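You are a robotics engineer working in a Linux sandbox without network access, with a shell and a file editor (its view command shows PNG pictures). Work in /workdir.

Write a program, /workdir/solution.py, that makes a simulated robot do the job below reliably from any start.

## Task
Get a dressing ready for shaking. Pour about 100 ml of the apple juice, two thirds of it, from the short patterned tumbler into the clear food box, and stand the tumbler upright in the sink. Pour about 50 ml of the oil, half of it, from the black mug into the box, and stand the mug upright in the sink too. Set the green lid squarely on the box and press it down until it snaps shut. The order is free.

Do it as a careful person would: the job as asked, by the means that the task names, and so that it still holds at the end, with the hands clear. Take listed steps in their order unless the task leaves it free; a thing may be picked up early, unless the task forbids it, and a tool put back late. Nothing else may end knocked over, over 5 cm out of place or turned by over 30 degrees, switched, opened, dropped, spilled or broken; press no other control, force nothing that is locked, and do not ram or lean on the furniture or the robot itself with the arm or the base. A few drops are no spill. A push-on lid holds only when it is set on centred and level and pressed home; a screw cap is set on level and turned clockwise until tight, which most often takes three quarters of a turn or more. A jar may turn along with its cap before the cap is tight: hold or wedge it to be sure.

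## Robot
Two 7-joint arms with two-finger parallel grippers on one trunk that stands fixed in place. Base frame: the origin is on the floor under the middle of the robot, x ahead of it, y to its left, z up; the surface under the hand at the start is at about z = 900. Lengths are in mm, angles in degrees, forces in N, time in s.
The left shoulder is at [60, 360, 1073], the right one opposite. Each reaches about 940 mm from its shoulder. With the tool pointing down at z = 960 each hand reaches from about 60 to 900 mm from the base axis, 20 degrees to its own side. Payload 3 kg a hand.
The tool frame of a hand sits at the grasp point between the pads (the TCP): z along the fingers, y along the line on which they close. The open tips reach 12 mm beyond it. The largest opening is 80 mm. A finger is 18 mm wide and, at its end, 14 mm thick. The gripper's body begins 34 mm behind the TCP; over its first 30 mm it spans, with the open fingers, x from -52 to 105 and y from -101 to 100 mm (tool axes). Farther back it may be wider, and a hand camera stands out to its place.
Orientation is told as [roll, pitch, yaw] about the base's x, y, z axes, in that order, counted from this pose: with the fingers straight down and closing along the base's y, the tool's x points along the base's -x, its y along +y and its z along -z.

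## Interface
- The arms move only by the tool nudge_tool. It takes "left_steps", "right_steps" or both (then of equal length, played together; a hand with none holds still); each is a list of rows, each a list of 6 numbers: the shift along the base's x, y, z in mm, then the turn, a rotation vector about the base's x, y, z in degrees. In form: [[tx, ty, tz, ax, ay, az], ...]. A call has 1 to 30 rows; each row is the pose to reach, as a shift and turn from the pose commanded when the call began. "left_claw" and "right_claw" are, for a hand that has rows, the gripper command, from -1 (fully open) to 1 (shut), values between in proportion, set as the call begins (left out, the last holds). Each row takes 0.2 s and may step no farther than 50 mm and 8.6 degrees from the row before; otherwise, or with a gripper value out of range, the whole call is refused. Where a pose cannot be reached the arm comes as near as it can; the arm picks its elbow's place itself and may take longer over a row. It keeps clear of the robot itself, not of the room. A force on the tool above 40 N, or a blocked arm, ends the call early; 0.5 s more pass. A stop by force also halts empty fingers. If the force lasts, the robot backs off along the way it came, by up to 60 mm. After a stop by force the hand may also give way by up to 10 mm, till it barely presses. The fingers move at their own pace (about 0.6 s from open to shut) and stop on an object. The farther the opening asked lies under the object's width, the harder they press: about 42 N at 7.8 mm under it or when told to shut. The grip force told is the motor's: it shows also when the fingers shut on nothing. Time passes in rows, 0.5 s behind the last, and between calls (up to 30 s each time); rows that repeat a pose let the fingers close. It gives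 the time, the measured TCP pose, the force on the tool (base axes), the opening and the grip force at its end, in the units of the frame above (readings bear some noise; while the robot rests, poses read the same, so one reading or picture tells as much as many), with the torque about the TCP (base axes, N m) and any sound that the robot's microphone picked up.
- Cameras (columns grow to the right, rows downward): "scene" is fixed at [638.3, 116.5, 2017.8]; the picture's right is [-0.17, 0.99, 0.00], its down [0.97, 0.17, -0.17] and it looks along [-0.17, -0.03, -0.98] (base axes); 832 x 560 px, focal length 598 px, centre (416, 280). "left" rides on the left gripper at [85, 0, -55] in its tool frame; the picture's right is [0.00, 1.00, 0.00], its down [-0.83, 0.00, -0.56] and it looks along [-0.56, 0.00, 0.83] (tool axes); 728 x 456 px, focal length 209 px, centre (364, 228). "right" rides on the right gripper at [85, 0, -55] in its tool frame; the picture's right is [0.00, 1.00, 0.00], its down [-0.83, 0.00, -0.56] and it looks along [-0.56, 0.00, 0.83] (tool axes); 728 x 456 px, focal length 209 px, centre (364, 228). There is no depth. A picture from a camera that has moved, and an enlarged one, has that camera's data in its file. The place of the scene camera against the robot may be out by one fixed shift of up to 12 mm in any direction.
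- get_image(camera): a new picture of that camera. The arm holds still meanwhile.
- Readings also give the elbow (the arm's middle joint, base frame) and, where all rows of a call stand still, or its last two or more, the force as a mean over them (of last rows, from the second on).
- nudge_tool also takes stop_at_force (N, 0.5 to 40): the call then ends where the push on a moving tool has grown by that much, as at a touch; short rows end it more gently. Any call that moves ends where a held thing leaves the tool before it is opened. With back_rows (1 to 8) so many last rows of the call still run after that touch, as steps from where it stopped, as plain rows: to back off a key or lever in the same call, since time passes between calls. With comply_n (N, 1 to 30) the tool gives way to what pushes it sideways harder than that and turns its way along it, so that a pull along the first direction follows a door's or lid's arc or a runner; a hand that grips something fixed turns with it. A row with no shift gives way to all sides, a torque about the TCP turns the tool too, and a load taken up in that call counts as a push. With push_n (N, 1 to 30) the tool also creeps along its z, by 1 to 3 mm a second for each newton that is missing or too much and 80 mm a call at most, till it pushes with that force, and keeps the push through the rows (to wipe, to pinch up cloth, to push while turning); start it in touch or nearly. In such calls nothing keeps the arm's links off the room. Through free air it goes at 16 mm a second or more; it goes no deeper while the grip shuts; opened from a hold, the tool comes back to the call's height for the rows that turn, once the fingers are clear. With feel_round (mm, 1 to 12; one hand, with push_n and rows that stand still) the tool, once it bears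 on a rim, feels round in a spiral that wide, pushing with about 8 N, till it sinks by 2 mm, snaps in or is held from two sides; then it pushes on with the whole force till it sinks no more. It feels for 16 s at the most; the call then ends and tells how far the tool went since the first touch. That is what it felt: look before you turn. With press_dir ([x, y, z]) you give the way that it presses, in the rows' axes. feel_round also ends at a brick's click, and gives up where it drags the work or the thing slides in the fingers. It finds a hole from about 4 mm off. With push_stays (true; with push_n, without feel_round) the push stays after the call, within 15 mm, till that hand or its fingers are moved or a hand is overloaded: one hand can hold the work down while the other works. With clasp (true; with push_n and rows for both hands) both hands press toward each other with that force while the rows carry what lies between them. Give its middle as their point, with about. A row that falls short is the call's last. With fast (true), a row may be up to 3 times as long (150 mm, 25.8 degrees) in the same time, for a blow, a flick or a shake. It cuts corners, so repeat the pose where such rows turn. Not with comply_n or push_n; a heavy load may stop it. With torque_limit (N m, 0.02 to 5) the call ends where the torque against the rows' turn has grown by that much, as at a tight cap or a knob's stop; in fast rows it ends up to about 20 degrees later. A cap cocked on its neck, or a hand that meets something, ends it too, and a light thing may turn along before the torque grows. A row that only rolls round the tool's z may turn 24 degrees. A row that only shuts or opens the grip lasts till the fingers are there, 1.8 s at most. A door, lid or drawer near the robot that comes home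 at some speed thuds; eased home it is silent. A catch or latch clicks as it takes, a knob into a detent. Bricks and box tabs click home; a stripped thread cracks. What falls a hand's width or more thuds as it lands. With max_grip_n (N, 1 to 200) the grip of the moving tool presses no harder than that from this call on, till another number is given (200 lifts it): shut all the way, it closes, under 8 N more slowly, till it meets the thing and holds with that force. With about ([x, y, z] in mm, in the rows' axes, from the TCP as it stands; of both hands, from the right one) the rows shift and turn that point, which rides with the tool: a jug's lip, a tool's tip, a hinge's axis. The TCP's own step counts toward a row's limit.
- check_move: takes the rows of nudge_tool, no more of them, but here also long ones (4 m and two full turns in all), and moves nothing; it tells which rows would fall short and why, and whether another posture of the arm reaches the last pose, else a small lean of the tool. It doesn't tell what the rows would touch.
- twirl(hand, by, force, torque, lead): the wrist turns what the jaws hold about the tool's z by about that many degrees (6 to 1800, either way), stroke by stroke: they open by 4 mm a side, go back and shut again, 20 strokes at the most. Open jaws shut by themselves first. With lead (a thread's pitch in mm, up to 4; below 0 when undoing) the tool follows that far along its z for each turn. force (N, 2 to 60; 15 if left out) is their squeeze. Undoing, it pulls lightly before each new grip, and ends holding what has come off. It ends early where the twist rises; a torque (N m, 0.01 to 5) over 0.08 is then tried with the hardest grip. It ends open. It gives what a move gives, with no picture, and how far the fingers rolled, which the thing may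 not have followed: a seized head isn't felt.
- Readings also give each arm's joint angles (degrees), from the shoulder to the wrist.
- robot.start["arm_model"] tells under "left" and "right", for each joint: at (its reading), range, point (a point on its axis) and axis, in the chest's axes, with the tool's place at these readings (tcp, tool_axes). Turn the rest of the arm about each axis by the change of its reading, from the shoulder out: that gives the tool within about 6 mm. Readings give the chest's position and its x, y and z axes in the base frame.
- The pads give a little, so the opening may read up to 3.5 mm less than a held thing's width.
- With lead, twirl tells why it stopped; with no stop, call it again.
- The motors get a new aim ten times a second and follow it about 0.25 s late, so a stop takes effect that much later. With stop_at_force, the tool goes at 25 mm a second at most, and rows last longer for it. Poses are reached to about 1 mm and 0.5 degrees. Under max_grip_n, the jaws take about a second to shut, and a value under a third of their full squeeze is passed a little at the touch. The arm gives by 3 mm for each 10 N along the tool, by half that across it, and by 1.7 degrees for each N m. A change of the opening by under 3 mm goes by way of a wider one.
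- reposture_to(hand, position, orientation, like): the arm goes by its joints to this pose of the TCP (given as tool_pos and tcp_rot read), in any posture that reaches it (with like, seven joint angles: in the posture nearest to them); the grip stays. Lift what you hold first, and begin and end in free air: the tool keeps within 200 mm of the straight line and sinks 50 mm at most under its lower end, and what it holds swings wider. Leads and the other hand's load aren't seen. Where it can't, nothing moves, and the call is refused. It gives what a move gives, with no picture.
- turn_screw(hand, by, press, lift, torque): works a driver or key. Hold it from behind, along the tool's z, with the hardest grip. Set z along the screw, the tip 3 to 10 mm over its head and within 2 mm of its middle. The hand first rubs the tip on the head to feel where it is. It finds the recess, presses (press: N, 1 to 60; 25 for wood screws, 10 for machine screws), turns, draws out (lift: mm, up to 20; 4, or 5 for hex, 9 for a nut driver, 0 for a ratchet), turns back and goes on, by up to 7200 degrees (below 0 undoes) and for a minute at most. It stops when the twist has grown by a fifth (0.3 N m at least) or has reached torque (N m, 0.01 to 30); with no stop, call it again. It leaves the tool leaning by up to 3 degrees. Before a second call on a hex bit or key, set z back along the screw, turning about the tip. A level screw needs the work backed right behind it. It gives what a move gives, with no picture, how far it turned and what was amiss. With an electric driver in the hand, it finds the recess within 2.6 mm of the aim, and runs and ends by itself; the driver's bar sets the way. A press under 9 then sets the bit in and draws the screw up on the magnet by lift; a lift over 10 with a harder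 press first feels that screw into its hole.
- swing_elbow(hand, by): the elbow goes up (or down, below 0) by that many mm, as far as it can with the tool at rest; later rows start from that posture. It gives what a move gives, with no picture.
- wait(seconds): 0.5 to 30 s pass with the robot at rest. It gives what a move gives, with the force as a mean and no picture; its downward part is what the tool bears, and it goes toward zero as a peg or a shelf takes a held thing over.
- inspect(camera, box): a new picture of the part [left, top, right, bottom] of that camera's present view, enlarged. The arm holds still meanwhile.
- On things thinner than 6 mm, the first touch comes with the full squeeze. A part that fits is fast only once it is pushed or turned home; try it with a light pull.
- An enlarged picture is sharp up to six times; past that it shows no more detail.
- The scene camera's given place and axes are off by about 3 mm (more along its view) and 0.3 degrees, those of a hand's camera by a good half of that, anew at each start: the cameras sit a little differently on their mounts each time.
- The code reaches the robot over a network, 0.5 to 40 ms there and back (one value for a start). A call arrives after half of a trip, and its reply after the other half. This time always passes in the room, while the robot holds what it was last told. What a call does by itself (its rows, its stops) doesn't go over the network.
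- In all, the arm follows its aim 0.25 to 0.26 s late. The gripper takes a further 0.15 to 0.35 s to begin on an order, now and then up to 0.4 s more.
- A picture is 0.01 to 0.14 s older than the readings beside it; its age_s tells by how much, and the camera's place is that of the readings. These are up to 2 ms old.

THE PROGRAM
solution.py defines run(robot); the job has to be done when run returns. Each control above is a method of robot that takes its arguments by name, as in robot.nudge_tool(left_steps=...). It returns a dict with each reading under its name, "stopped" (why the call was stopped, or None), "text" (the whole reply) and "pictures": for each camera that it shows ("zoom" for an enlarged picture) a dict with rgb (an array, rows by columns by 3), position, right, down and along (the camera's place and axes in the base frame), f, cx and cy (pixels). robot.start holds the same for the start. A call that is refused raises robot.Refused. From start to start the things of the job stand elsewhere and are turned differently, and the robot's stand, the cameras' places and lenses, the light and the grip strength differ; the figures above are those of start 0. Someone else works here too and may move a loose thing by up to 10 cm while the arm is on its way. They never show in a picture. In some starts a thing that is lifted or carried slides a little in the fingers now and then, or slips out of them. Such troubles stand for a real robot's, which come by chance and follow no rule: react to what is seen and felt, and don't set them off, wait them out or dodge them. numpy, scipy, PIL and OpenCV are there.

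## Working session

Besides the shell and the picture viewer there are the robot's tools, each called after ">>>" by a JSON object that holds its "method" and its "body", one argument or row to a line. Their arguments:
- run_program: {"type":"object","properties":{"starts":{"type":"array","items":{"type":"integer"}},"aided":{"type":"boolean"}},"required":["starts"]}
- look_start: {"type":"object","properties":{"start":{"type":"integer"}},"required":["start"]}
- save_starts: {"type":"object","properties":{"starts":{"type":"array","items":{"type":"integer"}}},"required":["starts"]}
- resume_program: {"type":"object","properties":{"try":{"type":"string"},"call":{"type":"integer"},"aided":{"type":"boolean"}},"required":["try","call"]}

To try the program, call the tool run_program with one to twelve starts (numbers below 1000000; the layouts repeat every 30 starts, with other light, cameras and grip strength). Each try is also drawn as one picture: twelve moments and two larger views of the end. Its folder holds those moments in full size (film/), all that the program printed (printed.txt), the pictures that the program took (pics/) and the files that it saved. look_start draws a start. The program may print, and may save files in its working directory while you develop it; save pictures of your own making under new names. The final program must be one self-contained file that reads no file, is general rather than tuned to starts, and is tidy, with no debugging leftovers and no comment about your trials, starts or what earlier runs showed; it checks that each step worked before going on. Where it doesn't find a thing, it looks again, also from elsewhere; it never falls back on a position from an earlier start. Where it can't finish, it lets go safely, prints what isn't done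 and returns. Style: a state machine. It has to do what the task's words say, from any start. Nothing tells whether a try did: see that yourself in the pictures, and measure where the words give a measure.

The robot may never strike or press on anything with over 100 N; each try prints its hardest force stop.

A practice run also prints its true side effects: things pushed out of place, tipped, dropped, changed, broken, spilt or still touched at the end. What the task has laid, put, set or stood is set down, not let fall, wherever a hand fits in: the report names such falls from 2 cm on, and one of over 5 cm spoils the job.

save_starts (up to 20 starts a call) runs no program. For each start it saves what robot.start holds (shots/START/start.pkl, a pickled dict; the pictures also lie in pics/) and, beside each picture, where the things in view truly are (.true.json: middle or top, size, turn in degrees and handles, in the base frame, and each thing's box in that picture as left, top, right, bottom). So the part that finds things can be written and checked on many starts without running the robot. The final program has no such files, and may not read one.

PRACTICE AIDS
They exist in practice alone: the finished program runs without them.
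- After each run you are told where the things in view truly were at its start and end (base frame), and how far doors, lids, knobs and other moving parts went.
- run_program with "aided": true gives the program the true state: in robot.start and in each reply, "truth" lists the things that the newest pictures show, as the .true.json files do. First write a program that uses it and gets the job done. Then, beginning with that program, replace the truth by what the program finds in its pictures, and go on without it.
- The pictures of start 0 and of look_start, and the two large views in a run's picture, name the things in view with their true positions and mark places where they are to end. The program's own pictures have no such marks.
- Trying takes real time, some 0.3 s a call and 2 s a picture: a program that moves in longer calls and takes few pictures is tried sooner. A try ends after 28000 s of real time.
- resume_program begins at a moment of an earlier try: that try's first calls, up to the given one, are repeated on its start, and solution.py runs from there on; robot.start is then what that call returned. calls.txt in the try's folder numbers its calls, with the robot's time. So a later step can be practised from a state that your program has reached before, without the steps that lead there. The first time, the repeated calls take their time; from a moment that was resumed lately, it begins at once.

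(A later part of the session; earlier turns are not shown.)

```bash
cd /workdir && cat src/c_plan.py | head -420
```

```text
# ---------------------------------------------------------------------------------- planning

# What each kind of thing fills: (shift along, half length, half width, corner radius, height).
SOLIDS = {
    "tumbler": [(0, 42, 42, 42, 94)],
    "mug": [(0, 41, 41, 41, 83), (55, 20, 8, 5, 78)],
    "box": [(0, 81, 45, 26, 61)],
    "lid": [(0, 88, 50, 30, 27)],
    "bottle": [(0, 30, 30, 30, 115), (0, 25, 25, 25, 134), (0, 19, 19, 19, 160), (0, 15, 15, 15, 208)],
    "glass": [(0, 43, 43, 43, 130)],
    "drainer": [(0, 170, 145, 20, 78)],
    "sink": [(185, 100, 200, 10, 380), (350, 120, 1200, 10, 400)],  # its tap, and the things along the wall
}

# Spheres [x, y, z, radius] that cover the gripper and wrist, in the tool frame.
HAND_SPHERES = np.array(
    [(0, y, z, 21) for y in np.linspace(-82, 82, 9) for z in (-54, -82)]
    + [(0, y, -105, 32) for y in (-60, -30, 0, 30, 60)]
    + [(0, y, z, 11) for y in (-20, 20) for z in (2, -22)]
    + [(-36, 0, -62, 20), (91, 8, -66, 20), (91, -8, -66, 20), (58, 0, -86, 15)]
    + [(0, 0, z, 46) for z in (-140, -175, -210, -245)], float)


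class Room:
    """The things found so far, and how near a set of spheres comes to them."""

    def __init__(self):
        self.places = {}

    def clearance(self, spheres, ignore=()):
        points, z = spheres[..., :3], spheres[..., 2]
        nearest = z - COUNTER
        if "sink" in self.places:
            inside = np.maximum(-self.places["sink"].gap(points, (165, 205), 50), 0)
            nearest = np.where(inside > 0, np.hypot(inside, np.maximum(nearest, 0)), nearest)
        for name, place in self.places.items():
            if name in ignore:
                continue
            foot = COUNTER if name == "sink" else self.foot(place)
            for along, length, width, corner, height in SOLIDS[name.split()[0]]:
                side = Place(place.point(along)[:2], place.yaw).gap(points, (length, width), corner)
                above = z - foot - height
                outside = np.hypot(np.maximum(side, 0), np.maximum(above, 0))
                nearest = np.minimum(nearest, outside + np.minimum(np.maximum(side, above), 0))
        return (nearest - spheres[..., 3]).min(-1)

    def foot(self, place):
        """The height of what a thing at this place stands on."""
        sunk = "sink" in self.places and self.places["sink"].gap(place.xy, (165, 205), 50) < 0
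        return SINK_FLOOR if sunk else COUNTER

    def on_open_counter(self, place):
        return all(self.places[name].gap(place.xy, half, 50) > 0
                   for name, half in (("sink", (190, 230)), ("drainer", (160, 135))) if name in self.places)


class Kinematics:
    """Predicts the postures that an arm takes along paths, for many paths at once."""

    def __init__(self, model, chest):
        self.rest = np.radians(model["at"])
        self.limits = np.radians(model["range"])
        self.points = np.array(model["point"]) + chest
        self.axes = np.array(model["axis"]) / np.linalg.norm(model["axis"], axis=1)[:, None]
        self.tcp = np.array(model["tcp"]) + chest
        self.tool = np.array(model["tool_axes"]).T
        self.cross = np.array([np.cross(np.eye(3), axis) for axis in self.axes])

    def forward(self, joints):
        change = (joints - self.rest)[..., None, None]
        steps = np.eye(3) + np.sin(change) * self.cross + (1 - np.cos(change)) * (self.cross @ self.cross)
        rotation, shift = np.tile(np.eye(3), (len(joints), 1, 1)), 0.0
        points, axes = [], []
        for k in range(7):
            points.append(rotation @ self.points[k] + shift)
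            axes.append(rotation @ self.axes[k])
            rotation = rotation @ steps[:, k]
            shift = points[k] - rotation @ self.points[k]
        return rotation @ self.tcp + shift, rotation @ self.tool, np.stack(points, 1), np.stack(axes, 1)

    def step(self, joints, position, tool_axes):
        """The least joint motion to a pose: new joints, their ease in degrees, forearm spheres."""
        for _ in range(3):
            tcp, tool, points, axes = self.forward(joints)
            jacobian = np.concatenate([np.cross(axes, tcp[:, None] - points) / 1000, axes], 2)
            error = np.c_[(position - tcp) / 1000, np.radians(turn_between(tool, tool_axes))]
            square = jacobian.transpose(0, 2, 1) @ jacobian
            move = jacobian @ np.linalg.solve(square + 1e-4 * np.eye(6), error[..., None])
            joints = joints + np.clip(move[..., 0], -0.4, 0.4)
        to_limit = np.degrees(np.minimum(joints - self.limits[:, 0], self.limits[:, 1] - joints)).min(1)
        to_singular = 400 * np.sqrt(np.maximum(np.linalg.eigvalsh(square)[:, 0], 0)) - 8
        ease = np.minimum(to_limit, to_singular) - 1000 * np.linalg.norm(error, axis=1)
        wrist, side = points[:, 5], axes[:, 5]
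        inward = -np.sign(self.points[0, 1]) * side
        centres = [wrist + (points[:, 3] - wrist) * part for part in (0, 0.3, 0.6, 1)]
        centres += [wrist + 65 * inward, wrist + 55 * inward - 100 * axes[:, 4] * np.sign(
            np.sum(axes[:, 4] * (wrist - points[:, 3]), 1))[:, None]]
        centres = np.stack(centres, 1)
        return joints, ease, np.concatenate([centres, np.full(centres.shape[:2] + (1,), 60.0)], 2)


def rate_paths(arm, room, paths, load=None, ignore=(), joints=None, steps=8):
    """Clearance and ease of each leg of each path (a list of poses), and the joints at its end.

    load holds spheres in the tool frame for what the hand carries, one set for each path.
    """
    paths = np.asarray(paths, float)
    count = len(paths)
    body = np.tile(HAND_SPHERES, (count, 1, 1))
    if load is not None:
        body = np.concatenate([body, np.broadcast_to(load, (count,) + np.shape(load)[-2:])], 1)
    joints = np.broadcast_to(arm.joints if joints is None else joints, (count, 7))
    clearance, ease = np.full((2, count, paths.shape[1] - 1), np.inf)
    for leg in range(paths.shape[1] - 1):
        for part in np.arange(1, steps + 1) / steps:
            poses = paths[:, leg] + part * (paths[:, leg + 1] - paths[:, leg])
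            axes = axes_of(poses)
            joints, easy, forearm = arm.kinematics.step(joints, poses[:, :3], axes)
            spheres = body.copy()
            spheres[..., :3] = body[..., :3] @ axes.transpose(0, 2, 1) + poses[:, None, :3]
            clear = room.clearance(np.concatenate([spheres, forearm], 1), ignore)
            clearance[:, leg] = np.minimum(clearance[:, leg], clear)
            ease[:, leg] = np.minimum(ease[:, leg], easy)
    return clearance, ease, joints


def merit(clearance, ease, wanted=25.0):
    """About 0 for a roomy path that is easy to follow; below -3 where it touches or jams."""
    tight = np.maximum(1 - clearance / wanted, 0) ** 2
    hard = np.maximum(1 - ease / 25.0, 0) ** 2
    return -3 * (tight.max(-1) + hard.max(-1)) - 0.2 * (tight.mean(-1) + hard.mean(-1))


def passable(clearance, ease):
    """Whether a route can be taken. Its first leg leads straight up from where the hand already is."""
    return clearance[1:].min() > 2 and ease[1:].min() > -3


def routes(start, end, lift=0.0):
    """Ways from one pose to another: up, across (straight or bowed toward the robot) and down."""
    ways = []
    for z in (1025, 1065, 1110, 1160, 1215):
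        first, last = at_height(start, max(z, start[2] + lift)), at_height(end, max(z, end[2]))
        for bow in (0, 110):
            middle = shifted((first + last) / 2, (-bow, 0, 0))
            ways.append([start, first, middle, last, end])
    return np.array(ways)


def length_of(paths):
    legs = np.diff(paths, axis=-2)
    return (np.linalg.norm(legs[..., :3], axis=-1) + 2 * np.linalg.norm(legs[..., 3:], axis=-1)).sum(-1)


@dataclass
class Hold:
    """A pinch on a cup's rim, told for the upright cup from the middle of the rim."""
    cup: Cup
    side: float  # bearing of the pinch
    tcp: np.ndarray
    axes: np.ndarray
    handle: float

    @classmethod
    def pinch(cls, cup, place, side, sense, lean):
        out = heading(side)
        closing = sense * out
        axes = np.c_[np.cross(closing, -UP), closing, -UP]
        axes = turn(np.cross(UP, out) * cup.taper) @ axes @ turn([0, lean, 0])
        wall = cup.radius - 2 - cup.depth * np.tan(np.radians(cup.taper))
        return cls(cup, side, wall * out - cup.depth * UP, axes, place.yaw)

    def spheres(self):
        cup = self.cup
        foot = cup.radius - cup.height * np.tan(np.radians(cup.taper))
        spheres = [beads(circle(foot - 6, 12), 6 - cup.height, 6), beads(circle(cup.radius - 8, 12), -8, 9),
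                   [(0, 0, -cup.height / 2, cup.radius - 2)]]
        if cup is MUG:
            spheres.append([np.r_[heading(self.handle) * 60 - z * UP, 15] for z in (22, 52)])
        spheres = np.vstack(spheres)
        spheres[:, :3] = (spheres[:, :3] - self.tcp) @ self.axes
        return spheres

    def standing(self, arm, xy, foot, spin=0.0):
        """The pose of the tool when the cup stands at xy."""
        rotation = turn(spin * UP)
        return arm.pose_for(np.r_[xy, foot + self.cup.height] + rotation @ self.tcp, rotation @ self.axes)

    def righted(self, pose):
        """The pose turned so that the cup is upright."""
        spin = pose_of(pose[:3], axes_of(pose) @ self.axes.T @ FINGERS_DOWN, 0)[3]
        return pose_of(pose[:3], turn(spin * UP) @ self.axes, pose[3])

    def viewing(self, arm, xy, z, spin):
        """A pose at height z, with the cup upright, from which the camera sees a box at xy beside the cup."""
        axes = turn(spin * UP) @ self.axes
        camera, sight = axes @ CAMERA, axes @ [-0.12, 0.2 * np.sign(self.tcp @ self.axes[:, 1]), 1]
        way = (BOX_TOP - z - camera[2]) / sight[2]
        return arm.pose_for(np.r_[xy, BOX_TOP] - camera - way * sight, axes)


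@dataclass
class Pour:
    """Tipping a held cup along the box, so that all that runs down its wall lands in the box too."""
    hold: Hold
    box: Place
    toward: float  # bearing of the stream
    lip_aside: float  # of the lip from the point opposite the pinch

    READY, STEEPEST = 25.0, 78.0

    @property
    def spin(self):
        return self.toward - (self.hold.side + 180 + self.lip_aside)

    def poses(self, arm, tilts):
        cup, toward = self.hold.cup, heading(self.toward)
        from_lip = turn(self.spin * UP) @ self.hold.tcp - cup.radius * toward
        poses = []
        for tilt in (self.READY, *tilts):
            tip = turn(np.cross(UP, toward) * tilt)
            height = BOX_TOP + 26 + cup.height * np.cos(np.radians(min(tilt + cup.taper, 76)))
            position = self.box.point(z=height) + 28 * toward + tip @ from_lip
            axes = tip @ turn(self.spin * UP) @ self.hold.axes
            poses.append(pose_of(position, axes, poses[-1][3]) if poses else arm.pose_for(position, axes))
        return np.array(poses[1:])


def pour_options(hold, box):
    options = []
    for toward in box.yaw + np.array([0, 180, -18, 18, 162, 198]):
        for aside in (-45, 45):
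            if hold.cup is not MUG or abs(wrap(hold.side + 180 + aside - hold.handle)) >= 70:
                options.append(Pour(hold, box, toward, aside))
    return options


def pour_cost(pour):
    return abs(wrap(pour.toward - pour.box.yaw, 180)) / 60


def plan_pinch(arm, room, cup):
    """The pinch that is clear of the neighbours and lets the arm pour afterwards."""
    place, box = room.places[cup.name], room.places["box"]
    if cup is MUG:
        sides, leans = place.yaw + np.array([-110, -90, -70, -55, 55, 70, 90, 110]), (0,)
    else:
        sides, leans = np.arange(0, 360, 5), (0, 9, 17)
    holds = [Hold.pinch(cup, place, side, sense, lean) for side in sides for sense in (-1, 1) for lean in leans]
    grips = np.array([hold.standing(arm, place.xy, room.foot(place)) for hold in holds])
    paths = [[at_height(arm.pose, 1150), at_height(grip, 1150), grip] for grip in grips]
    clearance, ease, joints = rate_paths(arm, room, paths, ignore=[cup.name], steps=12)
    scores = merit(clearance[:, 1:], ease[:, 1:], 18.0) - 0.002 * np.abs(grips[:, 5])
    best = np.argsort(-scores)[:16]
    cases = [(k, pour) for k in best for pour in pour_options(holds[k], box)]
    paths = []
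    for k, pour in cases:
        tipping = pour.poses(arm, (Pour.READY, 50, Pour.STEEPEST))
        paths.append([grips[k], at_height(grips[k], 1120), at_height(tipping[0], 1120), *tipping])
    index = [k for k, _ in cases]
    clearance, ease, _ = rate_paths(arm, room, paths, np.array([holds[k].spheres() for k in index]),
                                    [cup.name], joints[index])
    totals = 1.5 * scores[index] + merit(clearance[:, 2:], ease[:, 2:], 18.0)
    totals -= [pour_cost(pour) for _, pour in cases]
    choice = index[np.argmax(totals)]
    log("pinch", cup.name, holds[choice].side, grips[choice], scores[choice], scores.max(), totals.max())  # DEV
    if scores[choice] < -3:
        raise Trouble(f"no room to take the {cup.name}")
    return holds[choice]


def plan_pour(arm, room, hold):
    """The best way to tip the held cup over the box, and the route there."""
    cases, paths = [], []
    for pour in pour_options(hold, room.places["box"]):
        tipping = pour.poses(arm, (Pour.READY, 50, Pour.STEEPEST))
        for route in routes(arm.pose, tipping[0]):
            cases.append(pour)
            paths.append([*route, *tipping[1:]])
    paths = np.array(paths)
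    clearance, ease, _ = rate_paths(arm, room, paths, hold.spheres(), [hold.cup.name], steps=10)
    clearance[:, 3:] += 15  # the cup is meant to come near the box
    scores = merit(clearance[:, 1:], ease, 35.0) - length_of(paths) / 4000 - [pour_cost(pour) for pour in cases]
    k = np.argmax(scores)
    log("pour", cases[k].toward, cases[k].lip_aside, scores[k], clearance[k], ease[k], paths[k, 2])  # DEV
    if not passable(clearance[k], ease[k]):
        raise Trouble("no way to tip the cup over the box")
    return cases[k], paths[k, 1:5]


def plan_set_down(arm, room, hold):
    """A spot in the front of the sink, off the drain and with room for the hand, and the route there."""
    sink = room.places["sink"]
    spots, paths = [], []
    for along, across in ((-65, 85), (-75, 65), (-50, 105)):
        spot = sink.point(along, across * hold.cup.sink_side)[:2]
        for spin in range(0, 360, 20):
            end = hold.standing(arm, spot, SINK_FLOOR, spin)
            above = at_height(end, COUNTER + hold.cup.height + 40)
            for route in routes(arm.pose, above, lift=25):
                spots.append(Place(spot, hold.handle + spin))
                paths.append([*route, end])
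    paths = np.array(paths)
    clearance, ease, _ = rate_paths(arm, room, paths, hold.spheres(), [hold.cup.name])
    scores = merit(clearance[:, 1:], ease, 35.0) - length_of(paths) / 4000
    k = np.argmax(scores)
    log("set", spots[k], scores[k], clearance[k], ease[k], paths[k, 2], paths[k, -1])  # DEV
    if not passable(clearance[k], ease[k]):
        raise Trouble("no way into the sink")
    return spots[k], paths[k, 1:]


@dataclass
class LidPinch:
    """A pinch on the raised border of one of the lid's long sides.

    The lid's x points to its tab, and a box's yaw to the end that the tab is to lie on.
    """
    side: int
    sense: int

    @property
    def held(self):
        """The lid's frame in the tool's frame, once the fingers have shut."""
        axes = FINGERS_DOWN @ turn(90 * (1 - self.sense) * UP)
        return Frame(np.array([0, -43.3 * self.side * self.sense, 17.7]), axes)

    def spheres(self):
        local = beads(outline(78, 40, 21, 16), 0, 12)
        return np.c_[self.held.points(local[:, :3]), local[:, 3]]

    def taking(self, arm, lid):
        """The pose at which the inner finger meets the lid."""
        tool = lid @ Frame(np.array([0, 42.0 * self.side, 17.0]), turn([-4 * self.side, 0, 0]) @ self.held.axes.T)
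        return arm.pose_for(tool.origin, tool.axes)

    def viewing(self, arm, box):
        """A pose from which the camera sees the box beside the held lid."""
        position = box.point(25 * self.sense, -68 * self.side, BOX_TOP + 85)
        return arm.pose_for(position, turn(box.yaw * UP) @ self.held.axes.T)

    def laying(self, arm, box, held):
        """The pose that lays the lid on the rim a little off, its skirt outside at the near corner."""
        tool = Place(box.point(5.0, 4.5 * self.side)[:2], box.yaw).frame(LID_ON_RIM) @ held.inverse()
        return arm.pose_for(tool.origin, tool.axes)


def nudge_poses(arm, box, end, side, near_yaw):
    """Where shut fingers begin and end a push on that corner of the lid, toward the middle."""
    diagonal = box.yaw + bearing((end, side))
    corner = box.point(76.2 * end, 40.2 * side, BOX_TOP + 7)
    poses = [arm.pose_for(corner, turn(yaw * UP) @ FINGERS_DOWN) for yaw in (diagonal, diagonal + 180)]
    pose = min(poses, key=lambda pose: abs(pose[3] - near_yaw))
    return shifted(pose, 22 * heading(diagonal)), shifted(pose, -4 * heading(diagonal))


def plan_lid(arm, room, pinches, lid=None):
    """The pinch (on the lying lid, if one is given) and the way round that leave the hand most room."""
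    box = room.places["box"]
    cases = [(pinch, Place(box.xy, box.yaw + more)) for pinch in pinches for more in (0, 180)]
    paths = []
    for pinch, end in cases:
        start = pinch.taking(arm, lid) if lid else arm.pose
        laying = pinch.laying(arm, end, pinch.held)
        nudging = nudge_poses(arm, end, 1, pinch.side, laying[3])[0]
        high = [at_height(pose, BOX_TOP + 85) for pose in (start, laying, nudging)]
        paths.append([arm.pose, high[0], start, high[0], pinch.viewing(arm, end), high[1], laying, high[2], nudging])
    paths = np.array(paths)
    clearance, ease, _ = rate_paths(arm, room, paths, ignore=["lid", "box"])
    clearance[:, 1:3] += 15  # the fingers are meant to come near the counter
    scores = merit(clearance, ease, 35.0) - length_of(paths) / 4000
    log("lidplan", scores, cases[np.argmax(scores)], clearance[np.argmax(scores)], ease[np.argmax(scores)])  # DEV
    return cases[np.argmax(scores)]


# ------------------------------------------------------------------------------------ motion

UNDER_CAMERA = [182, 60, 546, 288]  # the part of the picture to enlarge when looking straight down


class Arm:
    """One arm: keeps track of its commanded pose and moves it smoothly."""

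    def __init__(self, robot, name):
        self.robot, self.name = robot, name
        self.kinematics = Kinematics(robot.start["arm_model"][name], np.array(robot.start["chest position"]))
        self.side = 1 if name == "left" else -1
        self.reply = robot.start
        self.heard_snap = False
        self.pose = self.measured()

    def read(self, key):
        return np.array(self.reply[f"{self.name}_{key}"], float)

    @property
    def joints(self):
        return np.radians(self.read("joint angles"))

    @property
    def width(self):
        return float(self.read("grip_width"))

    def pose_for(self, position, axes):
        """The pose, with its yaw wound so that the last joint stays in its range."""
        return pose_of(position, axes, bearing(position - self.kinematics.points[0]) - 45 * self.side)

    def measured(self, near_yaw=None):
        axes = Rotation.from_euler("xyz", self.read("tcp_rot"), degrees=True).as_matrix() @ FINGERS_DOWN
        if near_yaw is None:
            return self.pose_for(self.read("tool_pos"), axes)
        return pose_of(self.read("tool_pos"), axes, near_yaw)

    def play(self, poses, opening=None, **options):
        """Runs poses as rows. Returns why the robot stopped early, or None."""
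        for first in range(0, len(poses), 30):
            chunk = np.array(poses[first:first + 30])
            rows = np.c_[chunk[:, :3] - self.pose[:3], turn_between(axes_of(self.pose), axes_of(chunk))]
            arguments = {f"{self.name}_steps": rows.tolist(), **options}
            if opening is not None:
                arguments[f"{self.name}_claw"] = 1 - opening / 40
```

```bash
cd /workdir && sed -n '420,510p' src/c_plan.py; cat src/dbg.py
```

```text
                arguments[f"{self.name}_claw"] = 1 - opening / 40
            self.reply = self.robot.nudge_tool(**arguments)
            self.heard_snap |= "snap" in self.reply["text"]
            self.pose = chunk[-1]
            reached = self.measured(self.pose[3])
            astray = np.linalg.norm(reached[:3] - self.pose[:3]) > 6 or np.abs(reached - self.pose)[3:].max() > 3
            stopped = self.reply["stopped"]
            if not stopped and (astray or "out of reach" in self.reply["text"]):
                stopped = "fell short"
            note(self, stopped)  # DEV
            if stopped:
                self.pose = reached
                return stopped
        return None

    def rows_to(self, goals, speed, spin):
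        """Rows through the goals, setting off and arriving gently. Speeds are per second."""
        keys = np.vstack([self.pose, goals])
        legs = np.diff(keys, axis=0)
        times = np.maximum(np.linalg.norm(legs[:, :3], axis=1) / speed,
                           (np.abs(legs[:, 3]) + np.linalg.norm(legs[:, 4:], axis=1)) / spin)
        clock = np.r_[0, np.cumsum(times + 1e-6)]
        count = int(np.ceil(clock[-1] / 0.2)) + 2
        pace = np.minimum(np.minimum(np.arange(1, count + 1), np.arange(count, 0, -1)) / 3, 1)
        moments = np.cumsum(pace) / pace.sum() * clock[-1]
        return np.stack([np.interp(moments, clock, column) for column in keys.T], 1)

    def move(self, goals, speed=230.0, spin=40.0, opening=None):
        rows = self.rows_to(goals, speed, spin)
        calls = int(np.ceil(len(rows) / 26))
        for stage in np.array_split(rows, calls):
            stopped = self.play(rows if calls == 1 else self.rows_to(stage, speed, spin), opening)
            if stopped:
                raise Trouble(f"the {self.name} hand stopped on its way: {stopped}")

    def feel(self, goal, force, speed=25.0):
        """Goes slowly toward the goal. Returns whether it touched something on the way."""
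        stopped = self.play(self.rows_to([goal], speed, 10.0), stop_at_force=force)
        if stopped and "force" not in stopped:
            raise Trouble(f"the {self.name} hand stopped on its way: {stopped}")
        return stopped is not None

    def grip(self, opening):
        self.play([self.pose] * 5, opening)

    def weigh(self, seconds):
        """The grams that the hand bears."""
        self.reply = self.robot.wait(seconds=seconds)
        return -self.read("mean force")[2] * GRAMS_PER_N

    def rise(self, z):
        """Goes straight up to that height, or as far as the arm reaches."""
        self.play(self.rows_to([at_height(self.pose, max(z, self.pose[2]))], 100.0, 10.0))

    def reach(self, room, goals, load=None, ignore=(), then=None, **options):
        """Moves by the roomiest route to the handiest of the goals, if there is one. Returns whether.

        then is a pose that is to follow.
        """
        ways = np.concatenate([routes(self.pose, goal) for goal in goals])
        clearance, ease, _ = rate_paths(self, room, ways, load, ignore)
        lengths = length_of(ways)
        if then is not None:
            lengths += 3 * length_of(np.stack(np.broadcast_arrays(ways[:, -1], then), 1))
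        best = np.argmax(merit(clearance[:, 1:], ease, 30.0) - lengths / 4000)
        log("travel", ways[best, -1], clearance[best], ease[best])  # DEV
        if not passable(clearance[best], ease[best]):
            return False
        self.move(ways[best, 1:], **options)
        return True

    def travel(self, room, goal, load=None, ignore=(), **options):
        if not self.reach(room, [goal], load, ignore, **options):
            raise Trouble(f"no clear way for the {self.name} hand")

    def camera_over(self, point):
        """Poses at which the camera stands at the point and looks nearly straight down."""
        turns = [axes_of([0, 0, 0, yaw, 0, 20]) for yaw in range(0, 360, 30)]
        return [self.pose_for(point - axes @ CAMERA, axes) for axes in turns]

    def picture(self, zoomed=False):
        if zoomed:
            reply = self.robot.inspect(camera=self.name, box=UNDER_CAMERA)
        else:
            reply = self.robot.get_image(camera=self.name)
        keep(self, reply)  # DEV
        return View(reply["pictures"]["zoom" if zoomed else self.name])


import pickle, sys
np.set_printoptions(precision=1, suppress=True, linewidth=200)
DEV = dict(n=0, T={}, tag='', f=open('log.txt', 'w'))
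TN = {'tumbler':'patterned tumbler','mug':'mug','box':'food box','lid':'lid','sink':'sink bowl','bottle':'beer bottle','drainer':'dish drainer'}
def log(*a):
    print(*[round(float(x),2) if isinstance(x,(float,np.floating)) else x for x in a], file=DEV['f'], flush=True)
def note(arm, stopped):
    ex=[l for l in arm.reply['text'].split('\n') if not l.startswith(('left_','right_','chest','time','stopped in')) and 'joints allow' not in l and 'truth' not in l]
    if ex or (stopped and 'changed by as much' not in stopped): log('  NOTE t',arm.reply['time'],ex,stopped and stopped[:90],arm.read('tool_pos'))
def stage(job, state):
    DEV['tag']=state.__name__; log('==',state.__name__,max(job.left.reply['time'],job.right.reply['time']))
def keep(arm, reply):
    DEV['n']+=1
    p=list(reply['pictures'].values())[0]
    pickle.dump(dict(p,truth=reply.get('truth',[]),reply={k:v for k,v in arm.reply.items() if k.startswith(('left','right','time'))}),open(f"{DEV['n']:02d}_{DEV['tag']}.pkl",'wb'))
    for x in reply.get('truth',[]):
        x=dict({'yaw':0},**x); c=np.array(x.get('centre',x.get('top')),float); n=x['name']; o=DEV['T'].get(n)
        if n=='tall glass': DEV.setdefault('G',[]).append(c); continue
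        if o is not None and n not in ('lid','patterned tumbler','mug') and (np.linalg.norm(c-o['c'])>2 or abs(x['yaw']-o['yaw'])>2): log('   moved',n,o['c'],'->',c,x['yaw'],'tilt',x.get('tilt'))
        DEV['T'][n]=dict(x,c=c)
    T=DEV['T']
    if DEV['tag'] in('aim','pour','stand_in_sink') and arm.width<12:
        for n in ('patterned tumbler','mug'):
            if n in T and T[n]['c'][2]>960: log('   INHAND',n,(T[n]['c']-arm.measured()[:3])@axes_of(arm.measured()),'tilt',T[n]['tilt'])
    if 'lid' in T and 'food box' in T and distance(T['lid']['c'],T['food box']['c'])<40:
        b,l=T['food box'],T['lid']; d=l['c']-b['c']; y=arm.pose[3]*0+l['yaw']+wrap(b['yaw']-l['yaw'],180)
        log('   LID-BOX',DEV['n'],'a %.1f v %.1f z %.1f'%(d@heading(y),d@heading(y+90),l['c'][2]),'dyaw',wrap(l['yaw']-b['yaw'],180),'tilt',l['tilt'],'lidyaw',l['yaw'])
def seen(job, name, place, score, foot):
    t=DEV['T'].get(TN.get(name)); e=''
    if name=='glass' and DEV.get('G'): e=min((place.xy-g[:2] for g in DEV['G']),key=np.linalg.norm)
    if t is not None:
        e=np.r_[place.xy-t['c'][:2]+(17*heading(t['yaw'])[:2] if name=='mug' else 0)]
        if name in('box','lid'): e=np.r_[e,wrap(place.yaw-t['yaw'],180)]
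        if name=='mug': e=(e,t['yaw']%360)
        if name=='lid': e=(e,t['tilt'])
    log('   seen',DEV['n'],name,place.xy,float(place.yaw),'score',float(score),foot,'err',e)
def first_state(job):
    if 'lid' in MODE: job.waiting=[]; job.to_do=['snap the lid on']
    if 'dry' in MODE:
        def pour(): job.left.picture(); job.tick_off(f'pour the {job.cup.liquid}'); return job.stand_in_sink
        job.pour=pour
    return job.survey
```

```bash
cd /workdir && cat src/d_job.py
```

```text
# ----------------------------------------------------------------------------------- the job

# Hand, pose, and the middle of the stretch of counter that its camera shows from there.
LOOKOUTS = [("right", (440, -280, 1240, 0, 0, 15), (480, -220)),
            ("left", (440, 400, 1240, 0, 0, 15), (550, 400)),
            ("left", (570, 90, 1240, 0, 0, 0), (720, -20))]
PARKED = {"left": (450, 430, 1220, 0, 0, 0), "right": (330, -640, 1280, 0, 0, 0)}
CAMERA_HEIGHT = {"tumbler": 1270, "mug": 1215, "box": 1215, "lid": 1170}
ROUND_ABOUT = np.array([(0, 0), (-90, 0), (0, 130), (0, -130), (90, 0)])
LID_SEATED = BOX_TOP + 20.8  # fingertips press the middle of a seated lid with the TCP under this height
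TRIES = 4


class Job:
    """The state machine: each state is a method that returns the next state."""

    def __init__(self, robot):
        self.robot = robot
        self.arms = {name: Arm(robot, name) for name in PARKED}
        self.left, self.right = self.arms["left"], self.arms["right"]
        self.room = Room()
        self.leads = {}  # for each thing, the spots where it may be
        self.waiting = [TUMBLER, MUG]
        self.cup = self.tipping = None
        self.hold = self.lid_pinch = None  # how the left hand holds a cup, and the right one the lid
        self.taken_from = None  # the pose at which the held thing was gripped
        self.corners = []  # of the lid on the box, yet to be nudged
        self.full = {}  # grams borne before any pouring
        self.poured = {TUMBLER: 0.0, MUG: 0.0}
        self.failures = 0
        self.to_do = ["pour the juice", "stand the tumbler in the sink", "pour the oil",
                      "stand the mug in the sink", "snap the lid on"]

    def run(self):
        state = self.survey
        state = first_state(self)  # DEV
        while state:
            stage(self, state)  # DEV
            try:
                state = state()
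            except (Trouble, self.robot.Refused) as trouble:
                print(f"{state.__name__}: {trouble}")
                state = self.after_trouble(state)
        print("Not done: " + ", ".join(self.to_do) if self.to_do else "All done.")

    def tick_off(self, step):
        if step in self.to_do:
            self.to_do.remove(step)

    def park(self, arm):
        arm.travel(self.room, np.array(PARKED[arm.name], float))

    # Looking

    def looks(self, name):
        return tumbler_looks(self.poured[TUMBLER]) if name == "tumbler" else LOOKS[name]

    def spot(self, view, name, centre, reach=125):
        """Where the picture shows the thing, on the counter or (a cup) in the sink; else None."""
        looks, room = self.looks(name), self.room
        for foot in (COUNTER, SINK_FLOOR) if name in ("tumbler", "mug") else (COUNTER,):
            for place, score in locate([view], looks, centre, reach, foot, count=2):
                seen(self, name, place, score, foot)  # DEV
                unmoved = name == "box" and distance(place.xy, room.places[name].xy) < 10
                possible = room.on_open_counter(place) if foot == COUNTER else room.foot(place) == foot
                if possible and score >= looks.sure * (0.75 if unmoved else 1):
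                    return place
        return None

    def stands(self, view, name, within):
        """Whether the picture shows the thing where the room has it."""
        looks, place = self.looks(name), self.room.places[name]
        found, score = locate([view], looks, place.xy, 2 * within, self.room.foot(place))[0]
        seen(self, name, found, score, "stands")  # DEV
        return score >= 0.6 * looks.sure and distance(found.xy, place.xy) < within

    def find(self, arm, name):
        """Looks down on each lead, then round about. Returns a close picture of the thing."""
        for centre in [lead + shift for shift in ROUND_ABOUT for lead in self.leads[name]]:
            for _ in range(3):
                if not arm.reach(self.room, arm.camera_over(np.r_[centre, CAMERA_HEIGHT[name]]), opening=80):
                    break
                view = arm.picture(zoomed=True)
                place = self.spot(view, name, centre)
                if place is None:
                    break
                self.room.places[name], self.leads[name] = place, [place.xy]
                if distance(place.xy, centre) < 40:
                    return view
                centre = place.xy
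        raise Trouble(f"the {name} is nowhere to be seen")

    def survey(self):
        """Finds the fixtures, and leads for the loose things; a second time from other spots."""
        shift = np.array([(0, 0, 0), (-70, 50, 30), (50, -50, 30), (-40, -60, 60)][self.failures % 4])
        views = []
        for hand, pose, field in LOOKOUTS:
            arm = self.arms[hand]
            arm.move([shifted(np.array(pose, float), shift)], opening=80)
            views.append((arm.picture(), field + shift[:2]))
            if arm is self.right:
                self.park(arm)
        self.room = Room()
        for name in ("sink", "drainer", "box", "lid", "mug", "tumbler"):
            found = [(score, place) for view, field in views
                     for place, score in locate([view], self.looks(name), field, 280, count=3)
                     if score > 0.75 * LOOKS[name].sure and self.room.on_open_counter(place)]
            if not found:
                raise Trouble(f"the {name} is nowhere to be seen")
            found.sort(key=lambda pair: -pair[0])
            self.room.places[name] = found[0][1]
            self.leads[name] = [place.xy for _, place in found[:4]]
            seen(self, name, found[0][1], found[0][0], COUNTER)  # DEV
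        return self.next_thing

    def note_neighbours(self, view, centre):
        """Adds the bottles and glasses round the centre to the room, and corrects the drainer."""
        places = self.room.places
        for kind in ("bottle", "glass"):
            for place, score in locate([view], LOOKS[kind], centre, 190, count=3):
                seen(self, kind, place, score, COUNTER)  # DEV
                if score >= LOOKS[kind].sure and distance(place.xy, centre) > 60:
                    known = [name for name in places
                             if name.startswith(kind) and distance(places[name].xy, place.xy) < 50]
                    places[known[0] if known else f"{kind} {len(places)}"] = place
        place, score = locate([view], LOOKS["drainer"], places["drainer"].xy, 70)[0]
        seen(self, "drainer", place, score, COUNTER)  # DEV
        if score >= LOOKS["drainer"].sure:
            places["drainer"] = place

    def find_handle(self, view):
        mug, arm = self.room.places["mug"], self.left
        evidence = handle_evidence(view, mug.xy)
        for shift in ROUND_ABOUT[1:] * 0.4:
            angles = 1.5 * np.arange(len(evidence))
            mug.yaw = angles[np.argmax(evidence)]
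            log("handle", mug.yaw, evidence.max() / evidence[np.abs(wrap(angles - mug.yaw)) > 30].max())  # DEV
            if evidence.max() > 1.5 * evidence[np.abs(wrap(angles - mug.yaw)) > 30].max():
                return
            if arm.reach(self.room, arm.camera_over(np.r_[mug.xy + shift, CAMERA_HEIGHT["mug"]])):
                evidence = evidence + handle_evidence(arm.picture(zoomed=True), mug.xy)
        raise Trouble("the mug's handle is not to be made out")

    def next_thing(self):
        self.failures = 0
        self.cup = self.waiting.pop(0) if self.waiting else None
        if self.cup:
            return self.take_cup
        self.park(self.left)
        if any(step.startswith("pour") for step in self.to_do):
            return self.finish
        return self.take_lid

    # The cups

    def take_cup(self):
        arm, room, cup = self.left, self.room, self.cup
        view = self.find(arm, cup.name)
        place = room.places[cup.name]
        if room.foot(place) == SINK_FLOOR and f"pour the {cup.liquid}" not in self.to_do:
            self.tick_off(f"stand the {cup.name} in the sink")
            return self.next_thing
        if cup is MUG:
            self.find_handle(view)
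        else:
            self.note_neighbours(arm.picture(), place.xy)
        hold = plan_pinch(arm, room, cup)
        grip = hold.standing(arm, place.xy, room.foot(place))
        for way in ([at_height(arm.pose, 1150), at_height(grip, 1150)], [shifted(grip, 50 * UP)]):
            arm.move(way, opening=24)
            if not self.stands(arm.picture(), cup.name, 12):
                raise Trouble(f"the {cup.name} is no longer where it was")
        if arm.feel(grip, 6):
            raise Trouble(f"the fingers met something on their way to the {cup.name}")
        arm.grip(0)
        self.hold, self.taken_from = hold, arm.pose
        if not self.holds_cup():
            raise Trouble(f"the fingers missed the {cup.name}'s wall")
        del room.places[cup.name]
        arm.move([shifted(arm.pose, 25 * UP)], speed=80)
        return self.aim if f"pour the {cup.liquid}" in self.to_do else self.stand_in_sink

    def aim(self):
        """Looks at the box afresh and brings the cup over it, ready to pour."""
        arm, room, hold = self.left, self.room, self.hold
        _, route = plan_pour(arm, room, hold)
        for shift, z in [(0, 1068)] + [(0.7 * shift, 1125) for shift in ROUND_ABOUT]:
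            xy = room.places["box"].xy + shift
            views = [hold.viewing(arm, xy, z, spin) for spin in range(0, 360, 30)]
            if arm.reach(room, views, hold.spheres(), then=route[-1], speed=150, spin=35):
                found = self.spot(arm.picture(), "box", xy)
                if found:
                    room.places["box"] = found
                    self.tipping, route = plan_pour(arm, room, hold)
                    arm.move(route, speed=150, spin=30)
                    return self.pour
        raise Trouble("the box is nowhere to be seen")

    def weigh_cup(self):
        grams = self.left.weigh(self.cup.weighing)
        if not self.holds_cup():
            raise Trouble(f"the {self.cup.name} has left the fingers")
        return grams

    def pour(self):
        """Tips the cup farther each time, and weighs it in between."""
        arm, cup = self.left, self.cup
        if cup in self.full:
            self.poured[cup] = (self.full[cup] - self.weigh_cup()) / cup.density
        else:
            self.full[cup] = (self.weigh_cup() + self.weigh_cup()) / 2
        tilt = cup.tilt - 9
        while self.poured[cup] < 0.93 * cup.dose:
            if tilt > 100:
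                raise Trouble(f"no more {cup.liquid} comes out")
            tipping = np.r_[np.arange(30, tilt - 14, 6), np.linspace(tilt - 14, tilt, 5), np.full(20, tilt)]
            for tilts in (tipping, np.linspace(tilt, Pour.READY, 12)[1:]):
                stopped = arm.play(self.tipping.poses(arm, tilts))
                if stopped:
                    raise Trouble(f"the pour was cut short: {stopped}")
            self.poured[cup] = (self.full[cup] - self.weigh_cup()) / cup.density
            log("POURED", cup.name, tilt, self.poured[cup], "full", self.full[cup])  # DEV
            tilt += np.clip(0.92 * (cup.dose - self.poured[cup]) / cup.ml_per_degree, 1, 10)
        print(f"Poured {self.poured[cup]:.0f} ml of {cup.liquid}.")
        self.tick_off(f"pour the {cup.liquid}")
        return self.stand_in_sink

    def stand_in_sink(self):
        arm, room, cup = self.left, self.room, self.cup
        place, route = plan_set_down(arm, room, self.hold)
        arm.move([*route[:-1], shifted(route[-1], 30 * UP)], speed=150, spin=35)
        if not arm.feel(shifted(route[-1], -20 * UP), 3, speed=15):
            raise Trouble(f"the {cup.name} did not meet the sink's floor")
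        log("floor", arm.pose[2] - route[-1][2])  # DEV
        self.let_go(arm)
        room.places[cup.name], self.leads[cup.name] = place, [place.xy]
        arm.rise(COUNTER + 110)
        if not self.stands(arm.picture(), cup.name, 25):
            return self.take_cup
        self.tick_off(f"stand the {cup.name} in the sink")
        return self.next_thing

    def let_go(self, arm):
        arm.grip(24)
        self.hold = self.lid_pinch = None
        arm.rise(arm.pose[2] + 45)

    # The lid

    def lid_on_counter(self, view, place):
        """The frame of the lid that lies there. It rests on its tab, which raises that end."""
        fitted, share = fit_lid(view, place.frame(LID_ON_COUNTER), np.array([0.05, 0.05, 0.5, 2, 0.05, 0.05]))
        seen(self, "lid", fitted.place, share, np.degrees(fitted.axes[2, 0]))  # DEV
        if share < 0.4:
            raise Trouble("the lid's outline is not to be made out")
        place = Place(fitted.place.xy, fitted.place.yaw + (180 if fitted.axes[2, 0] < 0 else 0))
        return place.frame(LID_ON_COUNTER) @ Frame(np.zeros(3), turn([0, -2.7, 0]))

    def take_lid(self):
        arm, room = self.right, self.room
        lid = self.lid_on_counter(self.find(arm, "lid"), room.places["lid"])
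        pinch, _ = plan_lid(arm, room, [LidPinch(side, sense) for side in (1, -1) for sense in (1, -1)], lid)
        touch = pinch.taking(arm, lid)
        arm.travel(room, shifted(touch, 60 * UP), ignore=["lid"], opening=22)
        if not self.stands(arm.picture(), "lid", 8):
            raise Trouble("the lid is no longer where it was")
        arm.move([shifted(touch, 15 * UP)], speed=100)
        if not arm.feel(shifted(touch, -6 * UP), 2, speed=10) or arm.pose[2] > touch[2] + 4:
            raise Trouble("the fingers did not meet the lid where they should")
        log("lid touch", arm.pose[2] - touch[2])  # DEV
        arm.move([shifted(arm.pose, -2.5 * UP)])
        arm.grip(0)
        self.lid_pinch, self.taken_from = pinch, arm.pose
        log("lid width", arm.width, pinch)  # DEV
        if not self.holds_lid():
            raise Trouble("the fingers missed the lid's border")
        del room.places["lid"]
        arm.move([shifted(arm.pose, 30 * UP)], speed=80)
        return self.lay_lid

    def lay_lid(self):
        """Measures box and lid in one picture, and lays the lid on the rim."""
        arm, room, pinch = self.right, self.room, self.lid_pinch
        _, box = plan_lid(arm, room, [pinch])
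        arm.travel(room, pinch.viewing(arm, box), pinch.spheres(), speed=130)
        view = arm.picture()
        found = self.spot(view, "box", box.xy)
        if found is None:
            return self.search_box
        room.places["box"] = found = Place(found.xy, box.yaw + wrap(found.yaw - box.yaw, 180))
        if distance(found.xy, box.xy) > 20 or abs(found.yaw - box.yaw) > 15:
            raise Trouble("the box is no longer where it was")
        tool = Frame.of(arm.measured())
        lid, share = fit_lid(view, tool @ pinch.held)
        seen(self, "lid", lid.place, share, lid.tilt)  # DEV
        if share < 0.3:
            raise Trouble("the lid's outline is not to be made out")
        goal = pinch.laying(arm, found, tool.inverse() @ lid)
        goal[3] = arm.pose[3] + wrap(goal[3] - arm.pose[3])
        arm.move([at_height(goal, arm.pose[2]), shifted(goal, 15 * UP)], speed=100)
        if not arm.feel(shifted(goal, -16 * UP), 1.5, speed=10):
            raise Trouble("the lid did not meet the box")
        log("lid set", arm.pose[2] - goal[2])  # DEV
        self.corners = [(1, pinch.side), (-1, -pinch.side), (1, -pinch.side), (-1, pinch.side)]
        self.let_go(arm)
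        arm.picture()  # DEV
        return self.seat_lid

    def search_box(self):
        """Looks for the box from higher up and from several sides, with the lid in the hand."""
        arm, box, pinch = self.right, self.room.places["box"], self.lid_pinch
        for shift in 0.7 * ROUND_ABOUT:
            goal = shifted(pinch.viewing(arm, box), np.r_[shift, 110])
            if arm.reach(self.room, [goal], pinch.spheres(), speed=130):
                self.room.places["box"] = self.spot(arm.picture(), "box", box.xy) or box
                if self.room.places["box"] is not box:
                    raise Trouble("the box was hidden")
        raise Trouble("the box is nowhere to be seen")

    def seat_lid(self):
        """Nudges the overhanging corner inward, so that the far skirt drops over the rim."""
        arm, box = self.right, self.room.places["box"]
        outside, inside = nudge_poses(arm, box, *self.corners.pop(0), arm.pose[3])
        arm.move([shifted(outside, 45 * UP)], opening=0)
        if arm.feel(outside, 3):
            raise Trouble("the fingers met something beside the lid")
        arm.feel(inside, 5, speed=10)
        log("pushed", distance(arm.pose, inside), arm.heard_snap)  # DEV
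        arm.move([outside, shifted(outside, 45 * UP)], speed=80)
        arm.picture()  # DEV
        return self.press_lid

    def press_lid(self):
        """Presses the middle of the lid till it snaps, harder if it lies seated but does not."""
        arm, box = self.right, self.room.places["box"]
        over = np.r_[box.xy, BOX_TOP + 38, arm.pose[3], 0, 0]
        arm.move([at_height(over, arm.pose[2]), over], speed=100, opening=0)
        for force in (14, 22, 30):
            if not arm.feel(at_height(over, BOX_TOP + 2), force, speed=7.5):
                self.corners = []
                raise Trouble("there is no lid on the box")
            log("pressed", force, arm.pose[2], arm.heard_snap)  # DEV
            if arm.pose[2] > LID_SEATED:
                raise Trouble("the lid still rides on the rim")
            if arm.heard_snap:
                self.tick_off("snap the lid on")
                arm.rise(BOX_TOP + 60)
                arm.picture()  # DEV
                return self.finish
        raise Trouble("the lid does not snap")

    # Recovering and ending

    def holds_cup(self):
        return self.hold is not None and 2 < self.left.width < 10

    def holds_lid(self):
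        return self.lid_pinch is not None and 7 < self.right.width < 16

    def after_trouble(self, state):
        self.left.picture(); self.right.picture()  # DEV
        self.failures += 1
        if state == self.finish:
            return None
        if state == self.survey:
            return self.survey if self.failures < TRIES else self.finish
        if self.failures > TRIES + 4:
            return self.finish
        return self.recover_cup if self.cup else self.recover_lid

    def back_off(self, arm, name, was_held):
        """Opens the empty hand and raises it. What it has lost is sought under it first."""
        if was_held:
            self.leads[name] = [arm.pose[:2], *self.leads[name][:1]]
        self.let_go(arm)
        arm.rise(COUNTER + 200)

    def recover_cup(self):
        arm, cup = self.left, self.cup
        if not self.holds_cup():
            self.back_off(arm, cup.name, self.hold is not None)
            return self.take_cup if self.failures <= TRIES else self.next_thing
        upright = self.hold.righted(arm.pose)
        if np.abs(upright - arm.pose).max() > 10:
            arm.move([shifted(upright, 40 * UP)], speed=80, spin=25)
        if self.failures <= TRIES and f"pour the {cup.liquid}" in self.to_do:
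            return self.aim
        return self.stand_in_sink if self.failures <= TRIES + 2 else self.put_back

    def recover_lid(self):
        arm = self.right
        if self.holds_lid():
            arm.rise(BOX_TOP + 85)
            return self.lay_lid if self.failures <= TRIES else self.put_back
        if self.corners:
            arm.rise(BOX_TOP + 55)
            return self.seat_lid
        self.back_off(arm, "lid", self.lid_pinch is not None)
        return self.take_lid if self.failures <= TRIES else self.finish

    def put_back(self):
        """Sets the held thing down where it was taken from."""
        arm, load = (self.left, self.hold) if self.cup else (self.right, self.lid_pinch)
        arm.travel(self.room, shifted(self.taken_from, 35 * UP), load.spheres(), speed=130)
        arm.feel(shifted(self.taken_from, -15 * UP), 3, speed=15)
        self.let_go(arm)
        if self.cup:
            self.room.places[self.cup.name] = Place(self.leads[self.cup.name][0])
        return self.next_thing if self.cup else self.finish

    def finish(self):
        for arm in self.arms.values():
            self.park(arm)
        return None


def run(robot):
    Job(robot).run()
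```

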